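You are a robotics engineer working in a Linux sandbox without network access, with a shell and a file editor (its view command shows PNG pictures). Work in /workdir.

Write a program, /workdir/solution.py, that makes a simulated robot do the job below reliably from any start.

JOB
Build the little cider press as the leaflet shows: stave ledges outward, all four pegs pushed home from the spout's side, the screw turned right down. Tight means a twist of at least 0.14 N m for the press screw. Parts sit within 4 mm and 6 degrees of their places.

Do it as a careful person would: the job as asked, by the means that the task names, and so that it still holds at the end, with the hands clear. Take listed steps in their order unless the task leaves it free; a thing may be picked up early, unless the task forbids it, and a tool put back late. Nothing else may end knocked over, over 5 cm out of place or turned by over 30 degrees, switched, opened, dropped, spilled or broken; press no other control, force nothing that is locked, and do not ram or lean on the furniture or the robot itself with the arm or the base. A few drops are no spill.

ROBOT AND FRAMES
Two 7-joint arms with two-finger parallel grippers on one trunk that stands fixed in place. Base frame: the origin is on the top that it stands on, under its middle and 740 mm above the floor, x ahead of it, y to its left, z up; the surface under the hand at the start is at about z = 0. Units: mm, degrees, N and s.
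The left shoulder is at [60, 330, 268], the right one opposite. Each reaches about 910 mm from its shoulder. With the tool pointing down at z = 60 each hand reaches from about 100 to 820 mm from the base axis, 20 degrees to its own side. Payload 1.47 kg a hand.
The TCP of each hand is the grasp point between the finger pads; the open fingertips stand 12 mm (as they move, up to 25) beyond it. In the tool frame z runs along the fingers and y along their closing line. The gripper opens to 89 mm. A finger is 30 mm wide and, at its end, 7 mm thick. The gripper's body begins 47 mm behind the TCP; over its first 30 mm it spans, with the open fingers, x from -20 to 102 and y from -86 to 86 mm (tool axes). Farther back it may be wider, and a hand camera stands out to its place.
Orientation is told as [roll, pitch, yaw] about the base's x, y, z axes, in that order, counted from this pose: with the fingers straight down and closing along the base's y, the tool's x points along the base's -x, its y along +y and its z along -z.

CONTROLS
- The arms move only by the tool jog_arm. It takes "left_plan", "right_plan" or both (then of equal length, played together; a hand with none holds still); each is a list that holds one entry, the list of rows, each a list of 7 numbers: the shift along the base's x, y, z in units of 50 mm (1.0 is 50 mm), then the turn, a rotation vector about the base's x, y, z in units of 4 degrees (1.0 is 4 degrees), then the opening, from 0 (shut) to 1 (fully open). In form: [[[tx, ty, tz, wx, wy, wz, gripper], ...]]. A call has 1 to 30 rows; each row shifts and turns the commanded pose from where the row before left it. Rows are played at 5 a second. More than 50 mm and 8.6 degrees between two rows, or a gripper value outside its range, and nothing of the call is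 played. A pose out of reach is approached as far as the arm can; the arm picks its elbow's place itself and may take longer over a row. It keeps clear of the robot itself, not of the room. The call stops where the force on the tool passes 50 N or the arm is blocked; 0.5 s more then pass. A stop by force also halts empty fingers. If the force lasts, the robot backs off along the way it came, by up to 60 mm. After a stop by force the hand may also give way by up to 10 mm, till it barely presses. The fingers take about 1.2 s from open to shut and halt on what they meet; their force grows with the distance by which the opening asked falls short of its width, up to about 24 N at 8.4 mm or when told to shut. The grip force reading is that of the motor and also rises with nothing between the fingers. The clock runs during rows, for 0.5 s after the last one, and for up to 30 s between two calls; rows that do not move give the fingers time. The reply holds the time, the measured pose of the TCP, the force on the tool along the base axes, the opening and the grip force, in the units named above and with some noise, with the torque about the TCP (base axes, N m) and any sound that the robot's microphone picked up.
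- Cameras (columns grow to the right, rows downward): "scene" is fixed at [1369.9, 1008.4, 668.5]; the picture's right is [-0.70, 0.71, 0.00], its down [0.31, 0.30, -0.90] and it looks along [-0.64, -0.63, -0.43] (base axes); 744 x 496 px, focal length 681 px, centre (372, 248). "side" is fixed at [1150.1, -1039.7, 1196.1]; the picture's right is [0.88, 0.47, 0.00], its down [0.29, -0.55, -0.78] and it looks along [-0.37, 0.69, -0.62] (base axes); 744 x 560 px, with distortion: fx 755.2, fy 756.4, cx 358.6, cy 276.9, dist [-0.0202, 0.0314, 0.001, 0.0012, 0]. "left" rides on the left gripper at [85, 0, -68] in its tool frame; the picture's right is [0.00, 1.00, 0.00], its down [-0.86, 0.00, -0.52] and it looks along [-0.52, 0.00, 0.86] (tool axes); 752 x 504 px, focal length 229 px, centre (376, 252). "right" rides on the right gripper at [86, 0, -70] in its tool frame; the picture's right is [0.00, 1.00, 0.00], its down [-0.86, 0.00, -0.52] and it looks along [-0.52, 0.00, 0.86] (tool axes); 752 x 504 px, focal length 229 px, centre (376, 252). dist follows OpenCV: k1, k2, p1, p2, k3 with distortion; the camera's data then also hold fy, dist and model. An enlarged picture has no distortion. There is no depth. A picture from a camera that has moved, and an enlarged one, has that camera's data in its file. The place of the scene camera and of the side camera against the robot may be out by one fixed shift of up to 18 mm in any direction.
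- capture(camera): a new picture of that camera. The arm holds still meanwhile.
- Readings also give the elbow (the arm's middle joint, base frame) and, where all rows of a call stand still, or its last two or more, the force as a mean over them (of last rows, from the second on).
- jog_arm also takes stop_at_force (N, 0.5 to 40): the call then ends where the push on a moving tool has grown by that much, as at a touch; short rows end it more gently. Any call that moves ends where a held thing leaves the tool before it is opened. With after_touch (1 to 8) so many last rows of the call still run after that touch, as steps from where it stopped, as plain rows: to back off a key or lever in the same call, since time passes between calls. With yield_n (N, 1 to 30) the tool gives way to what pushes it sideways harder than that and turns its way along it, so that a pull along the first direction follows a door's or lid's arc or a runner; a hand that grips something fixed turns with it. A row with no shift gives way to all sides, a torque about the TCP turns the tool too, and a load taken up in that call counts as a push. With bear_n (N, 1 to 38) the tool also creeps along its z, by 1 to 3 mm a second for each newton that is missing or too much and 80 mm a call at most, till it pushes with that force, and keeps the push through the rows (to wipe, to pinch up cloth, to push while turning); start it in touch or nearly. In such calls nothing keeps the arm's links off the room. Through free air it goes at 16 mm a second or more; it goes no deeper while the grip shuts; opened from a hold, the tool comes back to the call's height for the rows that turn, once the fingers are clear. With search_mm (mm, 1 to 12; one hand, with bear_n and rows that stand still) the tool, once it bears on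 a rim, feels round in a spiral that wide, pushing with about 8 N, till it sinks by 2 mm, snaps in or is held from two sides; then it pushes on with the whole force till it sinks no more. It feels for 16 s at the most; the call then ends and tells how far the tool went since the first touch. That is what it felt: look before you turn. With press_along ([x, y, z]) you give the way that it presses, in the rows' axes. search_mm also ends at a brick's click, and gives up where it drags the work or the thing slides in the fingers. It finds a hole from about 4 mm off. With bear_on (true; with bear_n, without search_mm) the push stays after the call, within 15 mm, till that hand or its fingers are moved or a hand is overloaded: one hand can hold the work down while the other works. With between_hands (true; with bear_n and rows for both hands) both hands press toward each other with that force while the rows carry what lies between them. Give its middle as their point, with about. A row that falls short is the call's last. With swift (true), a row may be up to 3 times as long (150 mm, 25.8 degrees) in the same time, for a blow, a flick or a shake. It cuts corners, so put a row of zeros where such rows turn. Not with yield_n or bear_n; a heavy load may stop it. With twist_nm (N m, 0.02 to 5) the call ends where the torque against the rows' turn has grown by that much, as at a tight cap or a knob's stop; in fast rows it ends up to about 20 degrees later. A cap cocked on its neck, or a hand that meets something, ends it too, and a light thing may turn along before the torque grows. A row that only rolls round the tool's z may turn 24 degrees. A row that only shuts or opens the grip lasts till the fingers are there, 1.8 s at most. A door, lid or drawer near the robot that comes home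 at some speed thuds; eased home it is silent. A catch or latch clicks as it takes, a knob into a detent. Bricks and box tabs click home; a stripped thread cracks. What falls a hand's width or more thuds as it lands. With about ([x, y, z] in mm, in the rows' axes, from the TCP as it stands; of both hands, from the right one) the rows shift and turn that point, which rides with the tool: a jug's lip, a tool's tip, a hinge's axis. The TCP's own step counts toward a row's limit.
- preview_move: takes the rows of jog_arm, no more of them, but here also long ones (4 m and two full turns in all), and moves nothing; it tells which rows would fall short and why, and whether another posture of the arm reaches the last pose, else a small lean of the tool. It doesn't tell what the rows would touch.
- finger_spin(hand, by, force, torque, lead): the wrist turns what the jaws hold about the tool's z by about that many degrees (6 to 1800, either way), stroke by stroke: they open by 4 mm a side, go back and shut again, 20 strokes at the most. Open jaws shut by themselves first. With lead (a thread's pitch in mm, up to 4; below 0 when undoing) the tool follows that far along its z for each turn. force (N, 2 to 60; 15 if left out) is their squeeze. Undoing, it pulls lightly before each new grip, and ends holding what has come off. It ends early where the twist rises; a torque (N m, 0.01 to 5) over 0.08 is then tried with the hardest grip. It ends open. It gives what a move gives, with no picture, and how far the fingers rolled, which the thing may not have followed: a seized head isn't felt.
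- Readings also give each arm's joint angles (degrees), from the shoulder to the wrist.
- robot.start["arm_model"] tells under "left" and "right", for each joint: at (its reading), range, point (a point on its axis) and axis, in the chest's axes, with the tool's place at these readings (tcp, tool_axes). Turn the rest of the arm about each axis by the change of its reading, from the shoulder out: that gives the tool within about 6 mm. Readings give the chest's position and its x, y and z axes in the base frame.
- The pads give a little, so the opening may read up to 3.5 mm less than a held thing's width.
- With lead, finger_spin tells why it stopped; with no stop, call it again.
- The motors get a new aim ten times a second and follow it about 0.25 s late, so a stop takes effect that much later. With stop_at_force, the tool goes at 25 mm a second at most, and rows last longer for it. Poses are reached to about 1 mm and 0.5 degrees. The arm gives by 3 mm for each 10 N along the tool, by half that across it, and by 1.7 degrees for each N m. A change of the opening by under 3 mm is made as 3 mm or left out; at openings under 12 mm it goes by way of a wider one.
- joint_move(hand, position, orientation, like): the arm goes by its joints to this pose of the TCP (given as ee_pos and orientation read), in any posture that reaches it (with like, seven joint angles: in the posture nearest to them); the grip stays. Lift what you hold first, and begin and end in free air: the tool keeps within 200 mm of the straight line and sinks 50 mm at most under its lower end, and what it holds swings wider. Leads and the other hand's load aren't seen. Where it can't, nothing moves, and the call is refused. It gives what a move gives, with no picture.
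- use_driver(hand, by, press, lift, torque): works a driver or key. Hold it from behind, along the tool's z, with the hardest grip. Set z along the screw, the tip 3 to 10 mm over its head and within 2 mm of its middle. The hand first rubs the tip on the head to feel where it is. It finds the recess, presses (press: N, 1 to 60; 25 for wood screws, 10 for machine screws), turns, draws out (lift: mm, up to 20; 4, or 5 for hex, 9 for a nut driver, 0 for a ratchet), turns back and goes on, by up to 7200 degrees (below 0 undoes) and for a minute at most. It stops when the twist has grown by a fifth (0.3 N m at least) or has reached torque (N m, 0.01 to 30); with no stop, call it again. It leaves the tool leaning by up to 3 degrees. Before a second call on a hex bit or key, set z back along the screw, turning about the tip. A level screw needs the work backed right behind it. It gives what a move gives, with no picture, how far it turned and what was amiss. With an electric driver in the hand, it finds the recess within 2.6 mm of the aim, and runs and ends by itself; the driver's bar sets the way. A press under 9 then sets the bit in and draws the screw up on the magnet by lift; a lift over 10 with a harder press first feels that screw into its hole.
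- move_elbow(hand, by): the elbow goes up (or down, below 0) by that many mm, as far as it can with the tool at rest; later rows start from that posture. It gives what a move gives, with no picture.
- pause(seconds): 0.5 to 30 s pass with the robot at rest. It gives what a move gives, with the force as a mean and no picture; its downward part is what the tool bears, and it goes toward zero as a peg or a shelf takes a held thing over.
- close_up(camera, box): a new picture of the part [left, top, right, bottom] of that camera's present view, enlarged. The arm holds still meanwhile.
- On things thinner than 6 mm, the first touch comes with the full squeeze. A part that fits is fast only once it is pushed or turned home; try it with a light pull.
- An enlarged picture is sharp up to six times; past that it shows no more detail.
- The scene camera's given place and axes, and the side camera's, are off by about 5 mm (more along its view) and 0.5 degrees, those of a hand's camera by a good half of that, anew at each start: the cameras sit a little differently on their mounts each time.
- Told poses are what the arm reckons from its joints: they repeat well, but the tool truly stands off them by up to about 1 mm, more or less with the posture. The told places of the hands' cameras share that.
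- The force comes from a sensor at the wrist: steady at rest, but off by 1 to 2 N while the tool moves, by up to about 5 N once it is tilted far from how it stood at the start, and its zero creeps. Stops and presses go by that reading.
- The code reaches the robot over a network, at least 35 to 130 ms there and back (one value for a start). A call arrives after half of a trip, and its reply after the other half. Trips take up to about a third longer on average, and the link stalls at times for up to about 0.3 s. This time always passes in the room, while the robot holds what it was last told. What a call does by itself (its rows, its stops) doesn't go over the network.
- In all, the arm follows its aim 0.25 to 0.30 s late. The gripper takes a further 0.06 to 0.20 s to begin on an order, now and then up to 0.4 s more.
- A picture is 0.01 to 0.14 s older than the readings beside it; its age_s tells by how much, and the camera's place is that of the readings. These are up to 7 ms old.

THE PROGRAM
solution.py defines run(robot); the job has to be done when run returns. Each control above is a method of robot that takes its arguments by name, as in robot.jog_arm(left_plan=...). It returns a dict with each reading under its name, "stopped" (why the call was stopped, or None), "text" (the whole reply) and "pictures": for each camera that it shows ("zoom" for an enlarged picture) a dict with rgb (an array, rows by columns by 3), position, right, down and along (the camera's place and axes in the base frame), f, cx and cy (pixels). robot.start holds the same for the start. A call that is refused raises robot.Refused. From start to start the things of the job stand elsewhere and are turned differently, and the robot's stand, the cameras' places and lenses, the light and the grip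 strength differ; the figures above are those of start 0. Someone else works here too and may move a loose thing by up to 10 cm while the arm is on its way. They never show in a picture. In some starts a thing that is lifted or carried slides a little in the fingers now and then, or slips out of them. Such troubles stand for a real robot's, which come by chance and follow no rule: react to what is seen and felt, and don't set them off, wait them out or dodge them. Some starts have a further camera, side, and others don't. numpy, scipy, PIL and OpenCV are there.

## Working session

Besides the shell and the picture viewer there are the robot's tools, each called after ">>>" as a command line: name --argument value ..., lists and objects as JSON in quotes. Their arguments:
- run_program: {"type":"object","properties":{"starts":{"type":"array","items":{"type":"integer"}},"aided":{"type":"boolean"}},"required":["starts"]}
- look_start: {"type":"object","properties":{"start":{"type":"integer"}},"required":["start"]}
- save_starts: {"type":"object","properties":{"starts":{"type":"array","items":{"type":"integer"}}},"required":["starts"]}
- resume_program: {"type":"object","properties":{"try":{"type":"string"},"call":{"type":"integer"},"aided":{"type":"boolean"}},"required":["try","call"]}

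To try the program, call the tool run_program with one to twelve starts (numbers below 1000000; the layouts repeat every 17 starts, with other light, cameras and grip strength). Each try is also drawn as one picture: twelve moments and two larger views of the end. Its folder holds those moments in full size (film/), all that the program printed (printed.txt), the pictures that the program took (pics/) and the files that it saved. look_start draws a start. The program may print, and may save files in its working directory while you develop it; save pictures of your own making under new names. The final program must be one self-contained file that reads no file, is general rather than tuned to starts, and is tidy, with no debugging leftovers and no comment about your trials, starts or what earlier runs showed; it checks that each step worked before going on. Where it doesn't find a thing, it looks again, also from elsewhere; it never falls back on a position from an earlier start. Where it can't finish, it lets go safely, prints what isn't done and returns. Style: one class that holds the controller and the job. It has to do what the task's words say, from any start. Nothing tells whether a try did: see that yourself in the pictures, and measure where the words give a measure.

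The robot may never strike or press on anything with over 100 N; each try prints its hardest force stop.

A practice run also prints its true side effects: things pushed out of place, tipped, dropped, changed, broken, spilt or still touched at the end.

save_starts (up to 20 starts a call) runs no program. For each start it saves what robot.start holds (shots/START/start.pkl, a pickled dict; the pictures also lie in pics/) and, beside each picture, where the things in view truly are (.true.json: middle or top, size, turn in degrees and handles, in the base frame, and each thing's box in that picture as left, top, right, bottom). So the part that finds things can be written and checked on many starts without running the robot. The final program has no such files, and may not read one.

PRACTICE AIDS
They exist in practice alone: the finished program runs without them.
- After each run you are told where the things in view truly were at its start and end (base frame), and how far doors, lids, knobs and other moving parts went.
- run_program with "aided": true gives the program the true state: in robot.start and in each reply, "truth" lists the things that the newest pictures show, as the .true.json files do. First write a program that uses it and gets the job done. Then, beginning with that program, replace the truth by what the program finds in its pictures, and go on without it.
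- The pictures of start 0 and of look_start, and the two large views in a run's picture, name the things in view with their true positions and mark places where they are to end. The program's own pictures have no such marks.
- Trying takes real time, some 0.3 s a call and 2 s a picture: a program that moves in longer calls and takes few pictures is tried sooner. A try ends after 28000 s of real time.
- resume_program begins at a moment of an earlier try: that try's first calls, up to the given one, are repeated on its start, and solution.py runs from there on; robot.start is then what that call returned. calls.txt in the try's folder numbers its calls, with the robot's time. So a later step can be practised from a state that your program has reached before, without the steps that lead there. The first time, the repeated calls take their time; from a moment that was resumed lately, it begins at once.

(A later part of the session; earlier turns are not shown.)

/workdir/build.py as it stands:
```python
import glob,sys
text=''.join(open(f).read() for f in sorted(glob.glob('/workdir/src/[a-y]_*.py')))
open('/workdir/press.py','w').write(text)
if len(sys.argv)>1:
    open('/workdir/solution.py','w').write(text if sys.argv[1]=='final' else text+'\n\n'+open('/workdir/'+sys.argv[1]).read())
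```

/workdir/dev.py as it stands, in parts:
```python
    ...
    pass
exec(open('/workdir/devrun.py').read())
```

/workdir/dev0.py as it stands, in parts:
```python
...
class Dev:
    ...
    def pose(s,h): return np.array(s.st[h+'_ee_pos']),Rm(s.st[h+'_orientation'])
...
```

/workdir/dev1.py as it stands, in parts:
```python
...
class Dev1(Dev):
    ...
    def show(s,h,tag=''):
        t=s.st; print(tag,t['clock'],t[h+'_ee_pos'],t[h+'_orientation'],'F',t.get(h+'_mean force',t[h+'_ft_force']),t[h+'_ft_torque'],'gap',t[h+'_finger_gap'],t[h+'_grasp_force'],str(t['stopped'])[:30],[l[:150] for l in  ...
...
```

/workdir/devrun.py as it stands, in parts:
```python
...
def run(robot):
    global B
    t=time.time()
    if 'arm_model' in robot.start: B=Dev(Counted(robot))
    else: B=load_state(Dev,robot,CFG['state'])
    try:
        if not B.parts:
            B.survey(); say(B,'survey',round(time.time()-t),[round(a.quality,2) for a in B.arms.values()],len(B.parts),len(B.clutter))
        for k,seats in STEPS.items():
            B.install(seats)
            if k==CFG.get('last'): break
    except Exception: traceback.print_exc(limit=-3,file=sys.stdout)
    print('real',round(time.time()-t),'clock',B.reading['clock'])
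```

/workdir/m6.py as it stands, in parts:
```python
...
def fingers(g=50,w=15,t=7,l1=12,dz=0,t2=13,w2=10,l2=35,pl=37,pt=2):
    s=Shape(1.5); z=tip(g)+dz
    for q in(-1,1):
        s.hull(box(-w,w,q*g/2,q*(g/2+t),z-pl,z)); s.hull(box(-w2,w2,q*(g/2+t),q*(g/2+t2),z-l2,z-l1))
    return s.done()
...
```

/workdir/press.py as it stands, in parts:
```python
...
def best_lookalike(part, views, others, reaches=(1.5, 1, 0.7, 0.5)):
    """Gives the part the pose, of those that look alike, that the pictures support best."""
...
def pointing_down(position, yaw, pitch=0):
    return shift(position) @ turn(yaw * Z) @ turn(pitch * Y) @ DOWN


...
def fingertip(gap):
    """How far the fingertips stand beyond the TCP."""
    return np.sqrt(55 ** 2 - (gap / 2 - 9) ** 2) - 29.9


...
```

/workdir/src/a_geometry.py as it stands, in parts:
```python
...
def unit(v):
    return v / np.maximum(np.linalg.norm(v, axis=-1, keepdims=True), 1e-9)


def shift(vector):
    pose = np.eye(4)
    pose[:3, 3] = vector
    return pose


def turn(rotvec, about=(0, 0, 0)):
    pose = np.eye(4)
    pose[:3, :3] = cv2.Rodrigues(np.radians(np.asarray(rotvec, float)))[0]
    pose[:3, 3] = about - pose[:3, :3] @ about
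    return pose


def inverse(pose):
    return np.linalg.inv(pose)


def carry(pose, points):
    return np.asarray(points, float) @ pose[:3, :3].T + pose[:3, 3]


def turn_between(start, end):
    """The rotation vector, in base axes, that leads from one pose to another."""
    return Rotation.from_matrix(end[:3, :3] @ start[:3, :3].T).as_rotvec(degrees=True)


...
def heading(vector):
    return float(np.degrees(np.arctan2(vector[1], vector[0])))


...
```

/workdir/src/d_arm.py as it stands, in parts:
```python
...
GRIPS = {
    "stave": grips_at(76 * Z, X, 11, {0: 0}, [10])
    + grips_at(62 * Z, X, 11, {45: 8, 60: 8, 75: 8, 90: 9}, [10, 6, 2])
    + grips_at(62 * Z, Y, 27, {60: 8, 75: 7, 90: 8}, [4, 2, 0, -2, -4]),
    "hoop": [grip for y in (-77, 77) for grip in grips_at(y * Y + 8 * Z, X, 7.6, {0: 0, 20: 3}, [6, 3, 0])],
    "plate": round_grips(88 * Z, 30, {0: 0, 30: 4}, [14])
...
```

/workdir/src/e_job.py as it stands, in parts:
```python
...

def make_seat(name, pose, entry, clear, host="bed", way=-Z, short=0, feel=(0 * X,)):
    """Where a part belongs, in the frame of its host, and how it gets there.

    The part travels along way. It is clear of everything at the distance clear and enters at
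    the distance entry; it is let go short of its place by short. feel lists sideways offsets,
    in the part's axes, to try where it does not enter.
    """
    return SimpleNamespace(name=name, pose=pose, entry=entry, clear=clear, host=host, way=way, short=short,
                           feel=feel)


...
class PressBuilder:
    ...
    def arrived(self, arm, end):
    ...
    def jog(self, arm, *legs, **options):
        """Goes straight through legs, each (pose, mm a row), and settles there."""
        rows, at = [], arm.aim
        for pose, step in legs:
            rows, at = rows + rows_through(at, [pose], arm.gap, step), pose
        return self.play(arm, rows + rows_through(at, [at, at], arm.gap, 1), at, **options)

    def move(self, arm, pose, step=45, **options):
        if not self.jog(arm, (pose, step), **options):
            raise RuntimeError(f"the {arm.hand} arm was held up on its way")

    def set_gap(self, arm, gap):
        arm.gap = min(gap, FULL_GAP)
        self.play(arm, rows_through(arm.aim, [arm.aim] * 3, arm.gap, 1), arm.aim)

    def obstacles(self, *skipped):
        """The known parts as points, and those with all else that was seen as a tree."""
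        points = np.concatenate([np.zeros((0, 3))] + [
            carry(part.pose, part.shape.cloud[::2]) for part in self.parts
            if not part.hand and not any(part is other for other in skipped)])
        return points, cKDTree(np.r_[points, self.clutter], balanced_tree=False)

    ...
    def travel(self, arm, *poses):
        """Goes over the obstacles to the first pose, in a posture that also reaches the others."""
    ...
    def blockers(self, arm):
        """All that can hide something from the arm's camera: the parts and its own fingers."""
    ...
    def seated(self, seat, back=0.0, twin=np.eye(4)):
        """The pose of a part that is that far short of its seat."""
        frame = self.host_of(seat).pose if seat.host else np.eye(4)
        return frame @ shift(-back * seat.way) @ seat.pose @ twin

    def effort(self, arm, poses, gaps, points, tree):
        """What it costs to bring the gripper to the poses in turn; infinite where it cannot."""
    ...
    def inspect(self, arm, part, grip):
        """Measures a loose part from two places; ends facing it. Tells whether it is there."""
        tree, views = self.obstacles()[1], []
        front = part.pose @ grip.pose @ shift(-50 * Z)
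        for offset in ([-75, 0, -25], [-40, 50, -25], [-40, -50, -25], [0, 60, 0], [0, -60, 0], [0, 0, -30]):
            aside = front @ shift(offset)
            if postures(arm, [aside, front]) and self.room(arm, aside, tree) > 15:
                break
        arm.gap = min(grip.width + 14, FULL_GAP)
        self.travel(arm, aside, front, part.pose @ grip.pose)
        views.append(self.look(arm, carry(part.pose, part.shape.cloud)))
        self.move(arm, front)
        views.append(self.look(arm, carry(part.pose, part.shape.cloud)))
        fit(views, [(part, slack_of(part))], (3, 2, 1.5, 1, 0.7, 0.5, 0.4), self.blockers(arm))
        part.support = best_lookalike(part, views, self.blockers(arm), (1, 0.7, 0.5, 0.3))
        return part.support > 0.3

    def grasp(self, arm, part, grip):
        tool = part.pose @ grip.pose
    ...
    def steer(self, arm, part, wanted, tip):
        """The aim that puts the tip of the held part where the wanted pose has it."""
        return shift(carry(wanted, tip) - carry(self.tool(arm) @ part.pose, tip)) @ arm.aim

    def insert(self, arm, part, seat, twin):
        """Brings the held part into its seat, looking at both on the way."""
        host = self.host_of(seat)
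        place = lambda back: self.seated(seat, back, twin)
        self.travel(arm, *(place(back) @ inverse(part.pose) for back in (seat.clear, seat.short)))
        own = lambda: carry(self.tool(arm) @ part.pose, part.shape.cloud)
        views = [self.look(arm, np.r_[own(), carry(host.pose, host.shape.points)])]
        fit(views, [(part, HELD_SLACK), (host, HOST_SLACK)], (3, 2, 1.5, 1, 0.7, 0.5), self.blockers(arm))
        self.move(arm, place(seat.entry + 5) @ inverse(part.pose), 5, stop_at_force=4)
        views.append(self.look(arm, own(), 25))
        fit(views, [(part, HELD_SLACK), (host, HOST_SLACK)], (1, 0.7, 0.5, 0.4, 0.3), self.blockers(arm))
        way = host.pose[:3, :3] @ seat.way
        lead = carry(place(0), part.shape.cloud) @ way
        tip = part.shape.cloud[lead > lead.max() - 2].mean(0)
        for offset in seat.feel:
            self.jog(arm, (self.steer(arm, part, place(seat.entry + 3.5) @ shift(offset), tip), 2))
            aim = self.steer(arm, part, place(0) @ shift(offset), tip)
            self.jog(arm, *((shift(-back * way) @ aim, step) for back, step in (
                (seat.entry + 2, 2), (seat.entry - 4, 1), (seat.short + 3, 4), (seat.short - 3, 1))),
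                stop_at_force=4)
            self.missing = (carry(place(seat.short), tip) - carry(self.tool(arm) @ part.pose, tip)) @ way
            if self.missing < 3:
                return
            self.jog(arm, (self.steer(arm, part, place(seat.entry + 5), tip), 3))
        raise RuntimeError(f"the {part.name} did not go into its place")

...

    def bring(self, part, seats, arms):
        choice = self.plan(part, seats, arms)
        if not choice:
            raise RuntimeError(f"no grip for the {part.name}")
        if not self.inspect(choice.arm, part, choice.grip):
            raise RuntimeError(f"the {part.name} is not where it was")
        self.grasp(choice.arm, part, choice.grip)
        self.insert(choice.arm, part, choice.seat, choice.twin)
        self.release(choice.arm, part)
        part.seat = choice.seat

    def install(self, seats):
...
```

>>> run_program --starts '[51]'

```text
start 51: the program ran to its end; ended at 246 s after 151 calls; force stops 0; side effects: none; picture: runs/013_start51/film.png
truly, at the start (base frame, mm): press bed middle [486.0, 190.0, 36.0], turned 101.0 degrees; basket stave middle [603.0, -235.0, 58.0], turned -2.0 degrees; basket stave middle [606.0, -185.0, 58.0], turned -2.0 degrees; basket stave middle [608.0, -135.0, 58.0], turned -2.0 degrees; basket stave middle [610.0, -85.0, 58.0], turned -2.0 degrees; basket stave middle [612.0, -35.0, 58.0], turned -2.0 degrees; basket stave middle [531.0, -232.0, 58.0], turned -2.0 degrees; basket stave middle [534.0, -182.0, 58.0], turned -2.0 degrees; basket stave middle [536.0, -132.0, 58.0], turned -2.0 degrees; basket stave middle [538.0, -82.0, 58.0], turned -2.0 degrees; basket stave middle [540.0, -32.0, 58.0], turned -2.0 degrees; iron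 hoop middle [425.0, -182.0, 18.0], turned 88.0 degrees; pressing plate middle [447.0, 497.0, 62.0], turned -97.0 degrees; oak upright middle [292.0, 432.0, 101.0], turned 50.0 degrees; oak upright middle [327.0, 529.0, 101.0], turned 159.0 degrees; dark peg middle [666.0, 362.0, 6.0], turned -127.0 degrees
truly, at the end (base frame, mm): press bed middle [486.0, 190.0, 36.0], turned 101.0 degrees; basket stave middle [423.0, 195.0, 102.0], turned 173.0 degrees; basket stave middle [452.0, 141.0, 102.0], turned -115.0 degrees; basket stave middle [591.0, 114.0, 15.0], turned -11.0 degrees; basket stave middle [610.0, -85.0, 58.0], turned -2.0 degrees; basket stave middle [612.0, -35.0, 58.0], turned -2.0 degrees; basket stave middle [484.0, 137.0, 102.0], turned -79.0 degrees; basket stave middle [534.0, -182.0, 58.0], turned -2.0 degrees; basket stave middle [536.0, -132.0, 58.0], turned -2.0 degrees; basket stave middle [538.0, -82.0, 58.0], turned -2.0 degrees; basket stave middle [540.0, -32.0, 58.0], turned -2.0 degrees; iron hoop middle [425.0, -182.0, 18.0], turned 88.0 degrees; pressing plate middle [447.0, 497.0, 62.0], turned -97.0 degrees; oak upright middle [292.0, 432.0, 101.0], turned 50.0 degrees; oak upright middle [327.0, 529.0, 101.0], turned 159.0 degrees; dark peg middle [666.0, 362.0, 6.0], turned -127.0 degrees
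80 survey 110 [np.float64(0.74), np.float64(0.74)] 21 8242
99 stave calls 19 missing 0.8
119 stave calls 20 missing 1.4
139 stave calls 20 missing -0.4
Traceback (most recent call last):
  File "solution.py", line 1210, in insert
    self.travel(arm, *(place(back) @ inverse(part.pose) for back in (seat.clear, seat.short)))
    ~~~~~~~~~~~^^^^^^^^^^^^^^^^^^^^^^^^^^^^^^^^^^^^^^^^^^^^^^^^^^^^^^^^^^^^^^^^^^^^^^^^^^^^^^^
  File "solution.py", line 1001, in travel
    if not self.arrived(arm, over):
           ~~~~~~~~~~~~^^^^^^^^^^^
  File "solution.py", line 927, in arrived
    raise RuntimeError(f"the {self.held(arm)[0].name} slipped out of the {arm.hand} hand")
RuntimeError: the stave slipped out of the right hand
real 186 clock 245.5
```

```bash
cd /workdir
sed -n '/#state 80/,/#state 99/p' runs/013_start51/log.txt | cut -c1-260; grep -n "^#" runs/013_start51/log.txt | tail -n +7 | cut -c1-220; tail -4 runs/013_start51/log.txt | cut -c1-400
```

```text
#state 80 stave
# plan stave ([605.1, -235.0, 12.2], [-1.6, -0.4, -0.1]) ('right', np.float64(0.0), ([0.0, 0.0, 91.0], [-90.0, 0.0, 180.0]), [2]) 0.1
81 joint r 123.8 [606.6, -159.8, 178.0] [-0.3, 0.1, 88.5] F [0.1, 0.1, 0.5] T [-0.02, 0.03, 0.0] g 88.8 
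82 jog_a r 126.0 [606.0, -159.5, 177.8] [-0.3, 0.0, 88.4] F [-0.03, 0.05, 0.54] T [0.0, 0.0, 0.0] g 24.8 
84 jog_a r 127.4 [604.2, -234.9, 153.4] [-0.3, 0.0, 88.4] F [0.11, -0.41, 0.3] T [0.02, 0.05, 0.0] g 24.8 
#  fit inspect stave [-1.23  0.26 -1.18 -0.01  0.12 -1.13] s0.60
86 jog_a r 128.8 [603.2, -234.4, 146.2] [-0.3, 0.1, 87.4] F [0.25, 0.01, 0.57] T [-0.02, 0.05, 0.0] g 24.8 
87 jog_a r 131.8 [603.0, -234.1, 101.4] [-0.3, 0.1, 87.4] F [0.17, -0.09, 0.68] T [0.0, 0.02, 0.01] g 24.8 
88 jog_a r 133.5 [603.0, -234.1, 101.4] [-0.3, 0.1, 87.4] F [0.12, 0.0, 0.72] T [-0.02, 0.03, 0.01] g 11.2 
89 jog_a r 135.5 [603.8, -234.7, 146.2] [-0.3, 0.1, 87.4] F [-0.09, -0.15, 0.31] T [-0.01, 0.03, 0.0] g 10.8 
90 jog_a r 137.5 [603.2, -234.6, 250.4] [-0.3, 0.0, 87.4] F [-0.22, -0.17, 0.52] T [-0.03, 0.03, 0.0] g 10.8 
91 joint r 140.8 [422.9, 195.7, 251.2] [0.0, 0.0, -96.9] F [0.1, 0.0, 0.1] T [0.0, 0.04, 0.0] g 10.8 
92 jog_a r 141.9 [423.2, 195.4, 251.0] [0.0, 0.0, -97.1] F [0.18, -0.01, 0.03] T [-0.02, 0.01, 0.0] g 10.8 
#  fit insert stave [ 0.17 -0.52  0.07 -0.53 -0.06  0.09] s0.66 bed [-0.39  0.19  0.17 -0.   -0.    0.02] s0.63
94 jog_a r 146.7 [422.8, 195.4, 164.5] [0.4, -0.4, -97.1] F [-0.03, 0.27, 0.14] T [-0.01, 0.01, 0.01] g 10.8 
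#  fit insert stave [-0.03 -0.01  0.18 -0.27 -0.02  0.12] s0.68 bed [-0.07 -0.14  0.18 -0.    0.    0.06] s0.68
96 jog_a r 148.3 [422.3, 194.8, 162.4] [0.4, -0.4, -97.1] F [0.08, 0.21, 0.33] T [-0.04, 0.06, 0.0] g 10.8 
97 jog_a r 152.1 [422.2, 195.0, 145.9] [0.3, -0.4, -97.1] F [-0.2, 0.2, 1.3] T [-0.03, 0.02, -0.01] g 10.8 ["stopped in row 16 (right hand): the force on the tool changed by as much as was asked; the commanded pose now lies on the row's line, as far along as t
98 jog_a r 153.5 [422.2, 195.0, 145.9] [0.3, -0.4, -97.1] F [0.06, 0.11, 0.69] T [-0.03, 0.01, 0.01] g 20.0 
99 jog_a r 155.2 [422.3, 195.2, 195.7] [0.2, -0.6, -97.1] F [-0.3, -0.22, 0.7] T [-0.02, 0.02, 0.0] g 20.0 
# stave calls 19 missing 0.8
#state 99 stave
72:# stave calls 19 missing 0.8
73:#state 99 stave
74:# plan stave ([607.9, -185.1, 8.8], [-1.4, -0.5, -0.0]) ('right', np.float64(0.5), ([0.0, 0.0, 91.0], [90.0, 0.0, 180.0]), [4]) 0.1
79:#  fit inspect stave [-1.74  0.28  1.13 -0.    0.08 -1.23] s0.59
87:#  fit insert stave [-0.68  0.01 -0.04  0.06  0.12  0.11] s0.63 bed [ 0.34  0.05 -0.43 -0.   -0.   -0.03] s0.66
89:#  fit insert stave [-0.01 -0.11  0.1  -0.13 -0.09 -0.09] s0.69 bed [-0.11  0.12  0.28 -0.   -0.    0.07] s0.69
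94:# stave calls 20 missing 1.4
95:#state 119 stave
96:# plan stave ([532.6, -231.9, 9.1], [-1.8, -0.2, -0.1]) ('right', np.float64(1.4), ([0.0, 0.0, 91.0], [90.0, 0.0, 180.0]), [5]) 0.2
101:#  fit inspect stave [-0.98 -0.04  1.15  0.    0.02 -1.47] s0.59
109:#  fit insert stave [-0.37 -1.08 -0.04  0.25 -0.1   0.06] s0.63 bed [-0.1   0.22 -0.28 -0.01 -0.   -0.1 ] s0.67
111:#  fit insert stave [-0.17  0.12 -0.07  0.12  0.05 -0.02] s0.70 bed [ 0.04 -0.02  0.46 -0.01 -0.    0.02] s0.70
116:# stave calls 20 missing -0.4
117:#state 139 stave
118:# plan stave ([609.3, -134.0, 10.3], [-2.3, -0.2, 0.1]) ('right', np.float64(1.5), ([0.0, 0.0, 91.0], [90.0, 0.0, 180.0]), [6]) 0.3
123:#  fit inspect stave [-1.34 -0.75  0.42  0.01  0.03 -0.78] s0.57
148 jog_a r 239.2 [607.6, -135.4, 102.0] [0.2, 0.2, -93.2] F [0.15, -0.05, 0.24] T [0.03, 0.03, -0.01] g 11.2 
149 jog_a r 241.4 [607.4, -135.3, 146.9] [0.2, 0.2, -93.2] F [0.03, -0.07, -0.08] T [0.03, 0.03, 0.0] g 11.2 
150 jog_a r 243.7 [607.3, -134.6, 300.4] [0.2, 0.2, -93.2] F [-0.25, -0.15, 0.58] T [0.0, 0.05, 0.0] g 10.8 
151 joint r 245.5 [529.6, 90.6, 302.4] [-0.4, 0.0, -124.0] F [-3.6, 4.2, -0.5] T [-0.4, -0.34, 0.0] g 0.0 ['heard: thud', 'stopped (right hand): the held thing left the tool; the commanded pose is now the measured one']
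```

View /workdir/runs/013_start51/film.png

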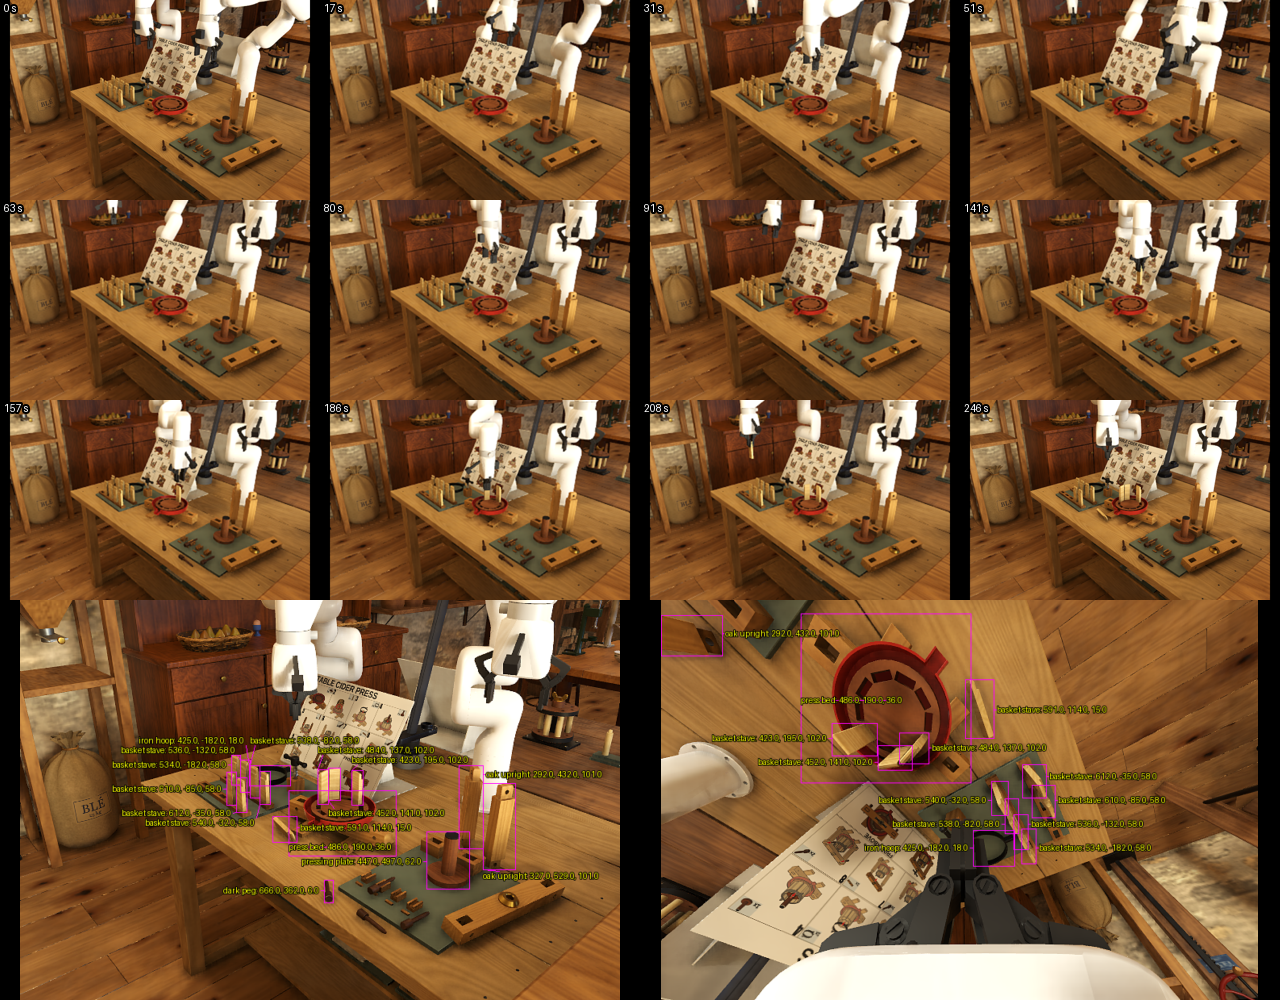

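```bash
cd /workdir; python - <<'E'
f='/workdir/src/e_job.py'; s=open(f).read()
s=s.replace('''    def bring(self, part, seats, arms):
''','''    def push_home(self, peg, seat):
        """Pushes a peg fully in with the edge of the shut fingers."""
        points, tree = self.obstacles(peg)
        home, choices = self.seated(seat), []
        way, end = home[:3, 2], carry(home, -18.5 * Z)
        for arm, tilt, roll in itertools.product(self.arms.values(), (25, 35, 45), (0, 90, -90, 180)):
            tool = pointing_down(0 * Z, heading(way), -tilt) @ turn(roll * Z)
            edge = np.round(unit(way @ tool[:3, :2])) * [15, 7.2]
            tool = shift(end - carry(tool, [*edge, fingertip(0) - 1.5])) @ tool
            poses = [shift(z * Z - back * way) @ tool for back, z in ((35, 40), (35, 0), (0, 0))]
            cost = self.effort(arm, poses, [0] * 3, points, tree) + 0.05 * tilt + 3 * arm.parked + (roll != 0)
            choices.append((cost, arm, poses))
        cost, arm, (above, before, last) = min(choices, key=lambda choice: choice[0])
        if not np.isfinite(cost):
            raise RuntimeError("the peg's head cannot be reached")
        self.travel(arm, above, before, last)
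        self.set_gap(arm, 0)
        self.move(arm, before, 5, stop_at_force=4)
        self.jog(arm, (shift(-5 * way) @ last, 3), (shift(4 * way) @ last, 1), stop_at_force=4)
        self.missing = (last[:3, 3] - self.tool(arm)[:3, 3]) @ way
        peg.pose = shift(-self.missing * way) @ home
        self.jog(arm, (shift(-10 * way) @ arm.aim, 10), (above, 30))

    def bring(self, part, seats, arms):
        if part.name == "peg":
            part.pose = squared(part.pose)
''')
s=s.replace('''        part.seat = choice.seat
''','''        if part.name == "peg":
            self.push_home(part, choice.seat)
        part.seat, part.pose = choice.seat, part.pose @ inverse(choice.twin)
''')
s=s.replace('''        part.support = best_lookalike(part, views, self.blockers(arm), (1, 0.7, 0.5, 0.3))
''','''        part.support = best_lookalike(part, views, self.blockers(arm), (1, 0.7, 0.5, 0.3))
        if part.name == "peg":
            part.pose = squared(part.pose)
''')
s=s.replace('''def make_seat(''','''def squared(pose):
    """The pose of a round part, spun about its own axis so that its x points down."""
    return pose @ turn(heading(-pose[2, :2]) * Z)


def make_seat(''')
open(f,'w').write(s)
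E
echo '{}' > cfg.json; ./p build.py dev.py; ./p -c "import solution"
```

```text
(no output)
```

>>> run_program --starts '[68]'

```text
start 68: the program ran to its end; ended at 304 s after 182 calls; force stops 0; side effects: fp stave2 is still touched; picture: runs/014_start68/film.png
truly, at the start (base frame, mm): press bed middle [485.0, 190.0, 36.0], turned 101.0 degrees; basket stave middle [603.0, -235.0, 58.0], turned -2.0 degrees; basket stave middle [606.0, -185.0, 58.0], turned -2.0 degrees; basket stave middle [608.0, -135.0, 58.0], turned -2.0 degrees; basket stave middle [610.0, -85.0, 58.0], turned -2.0 degrees; basket stave middle [612.0, -35.0, 58.0], turned -2.0 degrees; basket stave middle [532.0, -232.0, 58.0], turned -2.0 degrees; basket stave middle [534.0, -182.0, 58.0], turned -2.0 degrees; basket stave middle [536.0, -132.0, 58.0], turned -2.0 degrees; basket stave middle [538.0, -82.0, 58.0], turned -2.0 degrees; basket stave middle [540.0, -32.0, 58.0], turned -2.0 degrees; iron hoop middle [426.0, -182.0, 18.0], turned 88.0 degrees; pressing plate middle [447.0, 497.0, 62.0], turned -97.0 degrees; oak upright middle [292.0, 432.0, 101.0], turned 50.0 degrees; oak upright middle [327.0, 529.0, 101.0], turned 159.0 degrees; dark peg middle [666.0, 362.0, 6.0], turned -127.0 degrees
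truly, at the end (base frame, mm): press bed middle [485.0, 190.0, 36.0], turned 101.0 degrees; basket stave middle [423.0, 195.0, 102.0], turned 173.0 degrees; basket stave middle [452.0, 142.0, 102.0], turned -115.0 degrees; basket stave middle [428.0, 165.0, 118.0], turned -152.0 degrees; basket stave middle [610.0, -85.0, 58.0], turned -2.0 degrees; basket stave middle [612.0, -35.0, 58.0], turned -2.0 degrees; basket stave middle [512.0, 153.0, 102.0], turned -43.0 degrees; basket stave middle [534.0, -182.0, 58.0], turned -2.0 degrees; basket stave middle [536.0, -132.0, 58.0], turned -2.0 degrees; basket stave middle [538.0, -82.0, 58.0], turned -2.0 degrees; basket stave middle [540.0, -32.0, 58.0], turned -2.0 degrees; iron hoop middle [426.0, -182.0, 18.0], turned 88.0 degrees; pressing plate middle [447.0, 497.0, 62.0], turned -97.0 degrees; oak upright middle [292.0, 432.0, 101.0], turned 50.0 degrees; oak upright middle [327.0, 529.0, 101.0], turned 159.0 degrees; dark peg middle [666.0, 362.0, 6.0], turned -127.0 degrees
80 survey 92 [np.float64(0.77), np.float64(0.75)] 21 8479
99 stave calls 19 missing -0.3
122 stave calls 23 missing 1.9
145 stave calls 23 missing -0.2
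Traceback (most recent call last):
  File "<string>", line 14, in bring
  File "solution.py", line 1276, in bring
    self.insert(choice.arm, part, choice.seat, choice.twin)
    ~~~~~~~~~~~^^^^^^^^^^^^^^^^^^^^^^^^^^^^^^^^^^^^^^^^^^^^
  File "solution.py", line 1237, in insert
    raise RuntimeError(f"the {part.name} did not go into its place")
RuntimeError: the stave did not go into its place
real 212 clock 304.0
```

```bash
cd /workdir; cat > lg <<'E'
#!/bin/bash
# lg RUN FROM TO : compact call log
awk -v a=$2 -v b=$3 '/^[0-9]/{n=$1} n>=a&&n<=b' runs/$1*/log.txt | sed -e 's/np.float64//g' -e 's/jog_a //' -e 's/, /,/g' -e 's/the force on the tool changed by as much as was asked.*/F/' -e 's/stopped in row/row/' -e 's/ (right hand)//;s/ (left hand)//' -e 's/  */ /g' | cut -c1-${4:-170}
E
chmod +x lg; ./lg 014 111 121; echo; ./lg 014 150 172; grep -A2 "^1[34][0-9] " runs/014_start68/log.txt | grep -c stopped
```

```text
111 joint r 176.4 [451.8,140.9,250.8] [0.0,-0.2,154.4] F [0.5,-0.8,-0.2] T [0.09,0.06,-0.01] g 10.8 
112 r 177.6 [451.1,141.2,251.4] [0.1,0.0,154.6] F [0.17,-0.12,0.02] T [0.03,0.02,-0.01] g 10.8 
# fit insert stave [-0. 0.58 -0.13 0.33 -0.11 -0.13] s0.63 bed [ 0.31 0.04 -0.21 0. -0. -0. ] s0.72
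114 r 182.4 [452.0,141.2,165.2] [0.1,0.0,154.6] F [-0.26,-0.36,0.05] T [0.08,-0.03,-0.01] g 10.8 
# fit insert stave [-0.02 -0.03 -0.24 0.15 0. -0.2 ] s0.66 bed [ 0. -0.05 0.14 -0. -0.01 -0.05] s0.74
116 r 184.1 [450.1,142.2,163.1] [0.1,0.0,154.6] F [0.05,-0.25,-0.1] T [0.04,0.0,-0.01] g 10.8 
117 r 185.9 [451.2,143.1,161.6] [0.1,0.0,154.6] F [0.1,-0.3,0.4] T [0.08,0.02,-0.01] g 10.8 ["row 6: F
118 r 187.3 [450.7,141.4,164.0] [0.1,0.0,154.6] F [-0.39,-0.18,-0.26] T [0.03,-0.06,-0.02] g 10.8 
119 r 188.5 [451.2,142.5,163.2] [0.1,0.0,154.6] F [0.03,-0.29,-0.4] T [0.06,-0.01,-0.01] g 10.8 
120 r 191.9 [452.0,141.8,147.5] [0.2,0.0,154.6] F [1.1,-0.8,0.7] T [0.01,0.0,0.0] g 10.8 ["row 14: F
121 r 193.5 [451.6,141.9,147.3] [-0.1,-0.5,154.6] F [0.12,-0.28,0.24] T [0.03,-0.02,-0.01] g 19.9 

150 r 244.8 [607.9,-135.2,151.0] [-0.1,0.2,-93.0] F [0.28,-0.02,-0.13] T [0.02,0.03,-0.01] g 24.8 
# fit inspect stave [-0.75 0.71 0.72 -0. -0.02 0.97] s0.59
152 r 246.2 [607.6,-134.4,147.0] [0.0,0.2,-92.3] F [0.18,-0.11,0.15] T [0.03,0.05,-0.01] g 25.2 
153 r 249.0 [607.1,-134.5,102.0] [0.0,0.2,-92.3] F [0.13,-0.04,-0.01] T [0.03,0.01,-0.01] g 24.8 
154 r 250.6 [607.2,-134.5,102.0] [0.0,0.2,-92.3] F [0.15,-0.1,-0.01] T [0.03,0.03,-0.02] g 10.8 
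155 r 252.7 [607.3,-134.3,146.5] [0.0,0.2,-92.3] F [0.05,-0.23,-0.27] T [0.06,0.05,-0.02] g 10.8 
156 r 254.9 [607.8,-134.6,300.3] [0.0,0.2,-92.3] F [-0.16,-0.32,0.28] T [0.04,0.02,-0.01] g 10.8 
157 joint r 259.3 [427.8,164.0,300.5] [-0.1,-0.1,118.7] F [-0.3,0.1,0.4] T [0.0,-0.04,-0.02] g 10.8 
158 r 260.9 [428.0,163.7,251.8] [-0.1,-0.1,118.7] F [0.11,0.25,-0.46] T [0.01,0.0,-0.01] g 10.8 
# fit insert stave [ 0.28 0.59 -0.4 -0.28 -0.25 -0.09] s0.56 bed [-0.7 0.06 -0.56 0. -0. -0.06] s0.66
160 r 265.7 [428.0,164.1,164.7] [-0.1,0.4,118.7] F [-0.04,0.24,0.31] T [-0.04,-0.02,-0.01] g 10.8 
# fit insert stave [ 0.03 0.14 -0.07 0.09 -0.07 -0.09] s0.59 bed [ 0.04 -0.07 0.31 -0. -0.01 -0.05] s0.71
162 r 267.1 [427.2,165.2,163.9] [-0.1,0.4,118.7] F [0.07,0.25,-0.02] T [-0.02,0.01,-0.01] g 10.8 
163 r 270.2 [427.9,164.4,148.9] [-0.1,0.5,118.7] F [0.4,-0.6,1.0] T [-0.06,0.05,-0.01] g 10.8 ["row 13: F
164 r 272.5 [427.1,165.2,164.7] [-0.2,0.4,118.7] F [-0.02,0.23,-0.08] T [-0.03,-0.01,-0.01] g 10.8 
165 r 273.7 [428.0,164.3,163.2] [-0.1,0.4,118.7] F [0.05,0.14,-0.45] T [-0.01,0.02,-0.01] g 10.8 
166 r 276.5 [427.9,163.9,149.1] [-0.1,0.4,118.7] F [0.1,-0.3,0.7] T [0.06,0.0,0.0] g 10.8 ["row 11: F
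167 r 278.7 [427.3,165.7,164.3] [-0.2,0.4,118.7] F [0.01,-0.21,0.1] T [0.02,-0.01,-0.01] g 10.8 
168 r 279.9 [427.1,165.7,163.2] [-0.1,0.4,118.7] F [0.14,-0.01,-0.19] T [0.01,0.02,-0.01] g 10.8 
169 r 281.4 [427.3,166.0,163.0] [-0.2,0.4,118.7] F [0.1,-0.1,0.5] T [0.07,0.0,-0.02] g 10.8 ["row 4: F
170 r 282.6 [428.0,164.4,165.0] [-0.1,0.4,118.7] F [-0.21,-0.17,0.05] T [0.02,-0.05,-0.01] g 10.8 
171 r 283.8 [428.1,163.8,162.8] [-0.1,0.4,118.7] F [-0.1,0.0,-0.09] T [0.01,-0.01,-0.01] g 10.8 
172 r 287.1 [428.0,163.6,148.8] [-0.1,0.4,118.7] F [0.3,-0.4,0.5] T [0.09,0.07,-0.01] g 10.8 ["row 14: F
1
```

```bash
cd /workdir; cat > solution.py <<'E'
import numpy as np
def run(robot):
    np.set_printoptions(precision=1,suppress=True,linewidth=220)
    h='right'; c=np.zeros(3); rng=np.random.default_rng(0)
    def go(d,n=1,**kw):
        nonlocal c
        c=c+d
        r=robot.jog_arm(right_plan=[[[*(np.array(d)/50/n).tolist(),0,0,0,0]]*n+[[0]*7]*2],**kw)
        return np.array(r[h+'_ee_pos'])-c
    E=[go([0,0,30],3)]+[go([0,0,z],2) for z in (10,-10)*5]
    m=np.mean(E,0); show=lambda t,E:print(t,' '.join(str(e-m).replace(' ',',').replace(',,',',').replace('[,','[') for e in E))
    show('10',E[1:])
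    show('z1',[go([0,0,-1]) for _ in range(8)])
    show('z.4',[go([0,0,-.4]) for _ in range(8)])
    show('z2',[go([0,0,z]) for z in (2,-2)*4])
    show('y.3',[go([0,.3,0]) for _ in range(8)])
    show('y-.6',[go([0,-.6,0]) for _ in range(6)])
    show('slow3',[go([0,0,z],6) for z in (3,-3)*3])
    show('slow3g',[go([0,0,z],6,stop_at_force=4) for z in (3,-3)*3])
    show('still',[go([0,0,0]) for z in range(3)])
E
```

```text
(no output)
```

>>> resume_program --try "runs/014_start68" --call 160

```text
start 68: the program ran to its end; ended at 359 s after 64 calls; force stops 0; side effects: fp stave2 is still touched; picture: runs/015_start68/film.png
truly, at the start (base frame, mm): press bed middle [485.0, 190.0, 36.0], turned 101.0 degrees; basket stave middle [603.0, -235.0, 58.0], turned -2.0 degrees; basket stave middle [606.0, -185.0, 58.0], turned -2.0 degrees; basket stave middle [608.0, -135.0, 58.0], turned -2.0 degrees; basket stave middle [610.0, -85.0, 58.0], turned -2.0 degrees; basket stave middle [612.0, -35.0, 58.0], turned -2.0 degrees; basket stave middle [532.0, -232.0, 58.0], turned -2.0 degrees; basket stave middle [534.0, -182.0, 58.0], turned -2.0 degrees; basket stave middle [536.0, -132.0, 58.0], turned -2.0 degrees; basket stave middle [538.0, -82.0, 58.0], turned -2.0 degrees; basket stave middle [540.0, -32.0, 58.0], turned -2.0 degrees; iron hoop middle [426.0, -182.0, 18.0], turned 88.0 degrees; pressing plate middle [447.0, 497.0, 62.0], turned -97.0 degrees; oak upright middle [292.0, 432.0, 101.0], turned 50.0 degrees; oak upright middle [327.0, 529.0, 101.0], turned 159.0 degrees; dark peg middle [666.0, 362.0, 6.0], turned -127.0 degrees
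truly, at the end (base frame, mm): press bed middle [485.0, 190.0, 36.0], turned 101.0 degrees; basket stave middle [422.0, 195.0, 102.0], turned 172.0 degrees; basket stave middle [452.0, 142.0, 102.0], turned -115.0 degrees; basket stave middle [429.0, 162.0, 138.0], turned -151.0 degrees; basket stave middle [610.0, -85.0, 58.0], turned -2.0 degrees; basket stave middle [612.0, -35.0, 58.0], turned -2.0 degrees; basket stave middle [512.0, 153.0, 102.0], turned -43.0 degrees; basket stave middle [534.0, -182.0, 58.0], turned -2.0 degrees; basket stave middle [536.0, -132.0, 58.0], turned -2.0 degrees; basket stave middle [538.0, -82.0, 58.0], turned -2.0 degrees; basket stave middle [540.0, -32.0, 58.0], turned -2.0 degrees; iron hoop middle [426.0, -182.0, 18.0], turned 88.0 degrees; pressing plate middle [447.0, 497.0, 62.0], turned -97.0 degrees; oak upright middle [292.0, 432.0, 101.0], turned 50.0 degrees; oak upright middle [327.0, 529.0, 101.0], turned 159.0 degrees; dark peg middle [666.0, 362.0, 6.0], turned -127.0 degrees
10 [0.,,0.3,-0.1] [-0.3,-0.1,0.1] [0.1,0.2,-0.4] [-0.2,0.1,0.2] [-0.1,-0.,,0.2] [0.,-0.,,0.1] [0.,-0.2,-0.2] [0.,0.1,0.3] [0.3,-0.,,0.2] [0.,-0.2,-0.4]
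z1 [0.1,-0.,-0.4] [0.1,-0.,-0.3] [0.2,-0.,-0.4] [0.1,0.1,-0.5] [0.1,-0.,-0.8] [0.1,0.1,0.4] [0.4,-0.,,0.1] [0.,-0.1,-0.1]
z.4 [0.1,-0.,,0.4] [0.,-0.,-0.4] [0.1,-0.,,0.1] [0.1,-0.,,0.5] [0.1,-0.1,-0.6] [0.1,-0.1,-0.1] [0.1,-0.1,0.3] [0.,-0.2,-0.4]
z2 [0.1,-0.1,-0.6] [0.1,-0.2,-0.6] [-0.1,-0.,-0.7] [0.,-0.1,0.2] [0.,,0.1,-0.4] [0.,-0.3,-0.6] [0.,-0.1,-0.8] [0.1,-0.3,0.1]
y.3 [0.1,-0.6,0.2] [0.7,-0.2,0.,] [0.2,0.4,-0.1] [0.2,0.1,0.,] [0.2,-0.2,-0.1] [0.2,-0.5,-0.1] [0.2,0.5,-0.1] [0.3,0.2,0.,]
y-.6 [0.3,0.8,0.,] [0.2,0.1,0.,] [0.2,0.7,-0.1] [0.8,0.2,-0.2] [0.,,0.4,-0.4] [0.6,0.1,-0.5]
slow3 [0.5,-0.3,0.1] [0.1,-0.2,-0.7] [0.2,-0.2,0.,] [0.3,-0.6,0.5] [0.,-0.4,-0.6] [0.1,-0.7,-0.3]
slow3g [0.4,-0.1,0.3] [0.2,-0.1,-0.4] [0.2,-0.3,0.,] [0.3,-0.3,-0.3] [0.3,-0.5,-0.8] [0.2,-0.6,0.2]
still [0.2,-0.5,0.2] [0.2,-0.5,0.2] [0.2,-0.5,0.2]
```

```bash
cd /workdir; python - <<'E'
f='/workdir/devrun.py'; s=open(f).read()
s=s.replace('''    def bring(s''','''    def arrived(s,arm,end):
        t=s.tool(arm); print('   e',t[:3,3]-end[:3,3],turn_between(end,t).round(1),'d',(end[:3,3]-arm.aim[:3,3]).round(1),file=s.robot.log,flush=True); return super().arrived(arm,end)
    def bring(s''')
open(f,'w').write(s)
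f='/workdir/src/e_job.py'; s=open(f).read()
s=s.replace("if self.missing < 3:","if self.missing < 6:")
s=s.replace('''            self.jog(arm, (self.steer(arm, part, place(seat.entry + 3.5) @ shift(offset), tip), 2))
''','''            self.jog(arm, (shift(-1.5 * way) @ arm.aim, 2))
            self.jog(arm, (self.steer(arm, part, place(seat.entry + 3.5) @ shift(offset), tip), 2))
''')
open(f,'w').write(s)
E
echo '{"state":"/workdir/runs/014_start68/state145.pkl"}' > cfg.json; ./p build.py dev.py
```

```text
(no output)
```

>>> resume_program --try "runs/014_start68" --call 145

```text
start 68: the program crashed; ended at 236 s after 0 calls; force stops 0; side effects: none; picture: runs/016_start68/film.png
truly, at the start (base frame, mm): press bed middle [485.0, 190.0, 36.0], turned 101.0 degrees; basket stave middle [603.0, -235.0, 58.0], turned -2.0 degrees; basket stave middle [606.0, -185.0, 58.0], turned -2.0 degrees; basket stave middle [608.0, -135.0, 58.0], turned -2.0 degrees; basket stave middle [610.0, -85.0, 58.0], turned -2.0 degrees; basket stave middle [612.0, -35.0, 58.0], turned -2.0 degrees; basket stave middle [532.0, -232.0, 58.0], turned -2.0 degrees; basket stave middle [534.0, -182.0, 58.0], turned -2.0 degrees; basket stave middle [536.0, -132.0, 58.0], turned -2.0 degrees; basket stave middle [538.0, -82.0, 58.0], turned -2.0 degrees; basket stave middle [540.0, -32.0, 58.0], turned -2.0 degrees; iron hoop middle [426.0, -182.0, 18.0], turned 88.0 degrees; pressing plate middle [447.0, 497.0, 62.0], turned -97.0 degrees; oak upright middle [292.0, 432.0, 101.0], turned 50.0 degrees; oak upright middle [327.0, 529.0, 101.0], turned 159.0 degrees; dark peg middle [666.0, 362.0, 6.0], turned -127.0 degrees
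truly, at the end (base frame, mm): press bed middle [485.0, 190.0, 36.0], turned 101.0 degrees; basket stave middle [422.0, 195.0, 102.0], turned 172.0 degrees; basket stave middle [452.0, 142.0, 102.0], turned -115.0 degrees; basket stave middle [608.0, -135.0, 58.0], turned -2.0 degrees; basket stave middle [610.0, -85.0, 58.0], turned -2.0 degrees; basket stave middle [612.0, -35.0, 58.0], turned -2.0 degrees; basket stave middle [512.0, 153.0, 102.0], turned -43.0 degrees; basket stave middle [534.0, -182.0, 58.0], turned -2.0 degrees; basket stave middle [536.0, -132.0, 58.0], turned -2.0 degrees; basket stave middle [538.0, -82.0, 58.0], turned -2.0 degrees; basket stave middle [540.0, -32.0, 58.0], turned -2.0 degrees; iron hoop middle [426.0, -182.0, 18.0], turned 88.0 degrees; pressing plate middle [447.0, 497.0, 62.0], turned -97.0 degrees; oak upright middle [292.0, 432.0, 101.0], turned 50.0 degrees; oak upright middle [327.0, 529.0, 101.0], turned 159.0 degrees; dark peg middle [666.0, 362.0, 6.0], turned -127.0 degrees
Traceback (most recent call last):
  File "<string>", line 20, in run
  File "solution.py", line 905, in __init__
    self.arms = {hand: make_arm(robot.start, hand) for hand in PARKS}
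                       ~~~~~~~~^^^^^^^^^^^^^^^^^^^
  File "solution.py", line 710, in make_arm
    view = make_view(start["pictures"][hand], hand)
                     ~~~~~~~~~~~~~~~~~^^^^^^
KeyError: 'left'
```

```bash
cd /workdir; sed -i "s/if 'arm_model' in robot.start:/if robot.start['clock']==0:/" devrun.py; ./p build.py dev.py; wc -l src/*
```

```text
  270 src/a_geometry.py
  213 src/b_vision.py
  190 src/c_finding.py
  177 src/d_arm.py
  448 src/e_job.py
 1298 total
```

>>> resume_program --try "runs/014_start68" --call 145

```text
start 68: the program ran to its end; ended at 587 s after 197 calls; force stops 1, the hardest at 61 N; side effects: fp post1 is still touched; picture: runs/017_start68/film.png
truly, at the start (base frame, mm): press bed middle [485.0, 190.0, 36.0], turned 101.0 degrees; basket stave middle [603.0, -235.0, 58.0], turned -2.0 degrees; basket stave middle [606.0, -185.0, 58.0], turned -2.0 degrees; basket stave middle [608.0, -135.0, 58.0], turned -2.0 degrees; basket stave middle [610.0, -85.0, 58.0], turned -2.0 degrees; basket stave middle [612.0, -35.0, 58.0], turned -2.0 degrees; basket stave middle [532.0, -232.0, 58.0], turned -2.0 degrees; basket stave middle [534.0, -182.0, 58.0], turned -2.0 degrees; basket stave middle [536.0, -132.0, 58.0], turned -2.0 degrees; basket stave middle [538.0, -82.0, 58.0], turned -2.0 degrees; basket stave middle [540.0, -32.0, 58.0], turned -2.0 degrees; iron hoop middle [426.0, -182.0, 18.0], turned 88.0 degrees; pressing plate middle [447.0, 497.0, 62.0], turned -97.0 degrees; oak upright middle [292.0, 432.0, 101.0], turned 50.0 degrees; oak upright middle [327.0, 529.0, 101.0], turned 159.0 degrees; dark peg middle [666.0, 362.0, 6.0], turned -127.0 degrees
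truly, at the end (base frame, mm): press bed middle [485.0, 190.0, 36.0], turned 101.0 degrees; basket stave middle [422.0, 195.0, 102.0], turned 172.0 degrees; basket stave middle [452.0, 142.0, 102.0], turned -115.0 degrees; basket stave middle [429.0, 164.0, 102.0], turned -151.0 degrees; basket stave middle [519.0, 213.0, 102.0], turned 29.0 degrees; basket stave middle [525.0, 182.0, 102.0], turned -7.0 degrees; basket stave middle [512.0, 153.0, 102.0], turned -43.0 degrees; basket stave middle [483.0, 138.0, 102.0], turned -79.0 degrees; basket stave middle [465.0, 239.0, 102.0], turned 100.0 degrees; basket stave middle [496.0, 235.0, 102.0], turned 65.0 degrees; basket stave middle [436.0, 223.0, 102.0], turned 137.0 degrees; iron hoop middle [475.0, 188.0, 142.0], turned 101.0 degrees; pressing plate middle [473.0, 188.0, 120.0], turned -67.0 degrees; oak upright middle [214.0, 342.0, 18.0], turned -131.0 degrees; oak upright middle [328.0, 522.0, 101.0], turned 159.0 degrees; dark peg middle [666.0, 362.0, 6.0], turned -127.0 degrees
166 stave calls 21 missing 0.0
187 stave calls 21 missing 0.2
210 stave calls 23 missing 1.4
230 stave calls 20 missing -1.2
251 stave calls 21 missing 0.2
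272 stave calls 21 missing -0.2
293 stave calls 21 missing 1.0
314 hoop calls 21 missing 0.9
336 plate calls 22 missing -0.1
Traceback (most recent call last):
  File "solution.py", line 1276, in bring
    self.grasp(choice.arm, part, choice.grip)
    ~~~~~~~~~~^^^^^^^^^^^^^^^^^^^^^^^^^^^^^^^
  File "solution.py", line 1201, in grasp
    self.move(arm, tool @ shift(-45 * Z))
    ~~~~~~~~~^^^^^^^^^^^^^^^^^^^^^^^^^^^^
  File "solution.py", line 944, in move
    raise RuntimeError(f"the {arm.hand} arm was held up on its way")
RuntimeError: the left arm was held up on its way
real 309 clock 587.1
```

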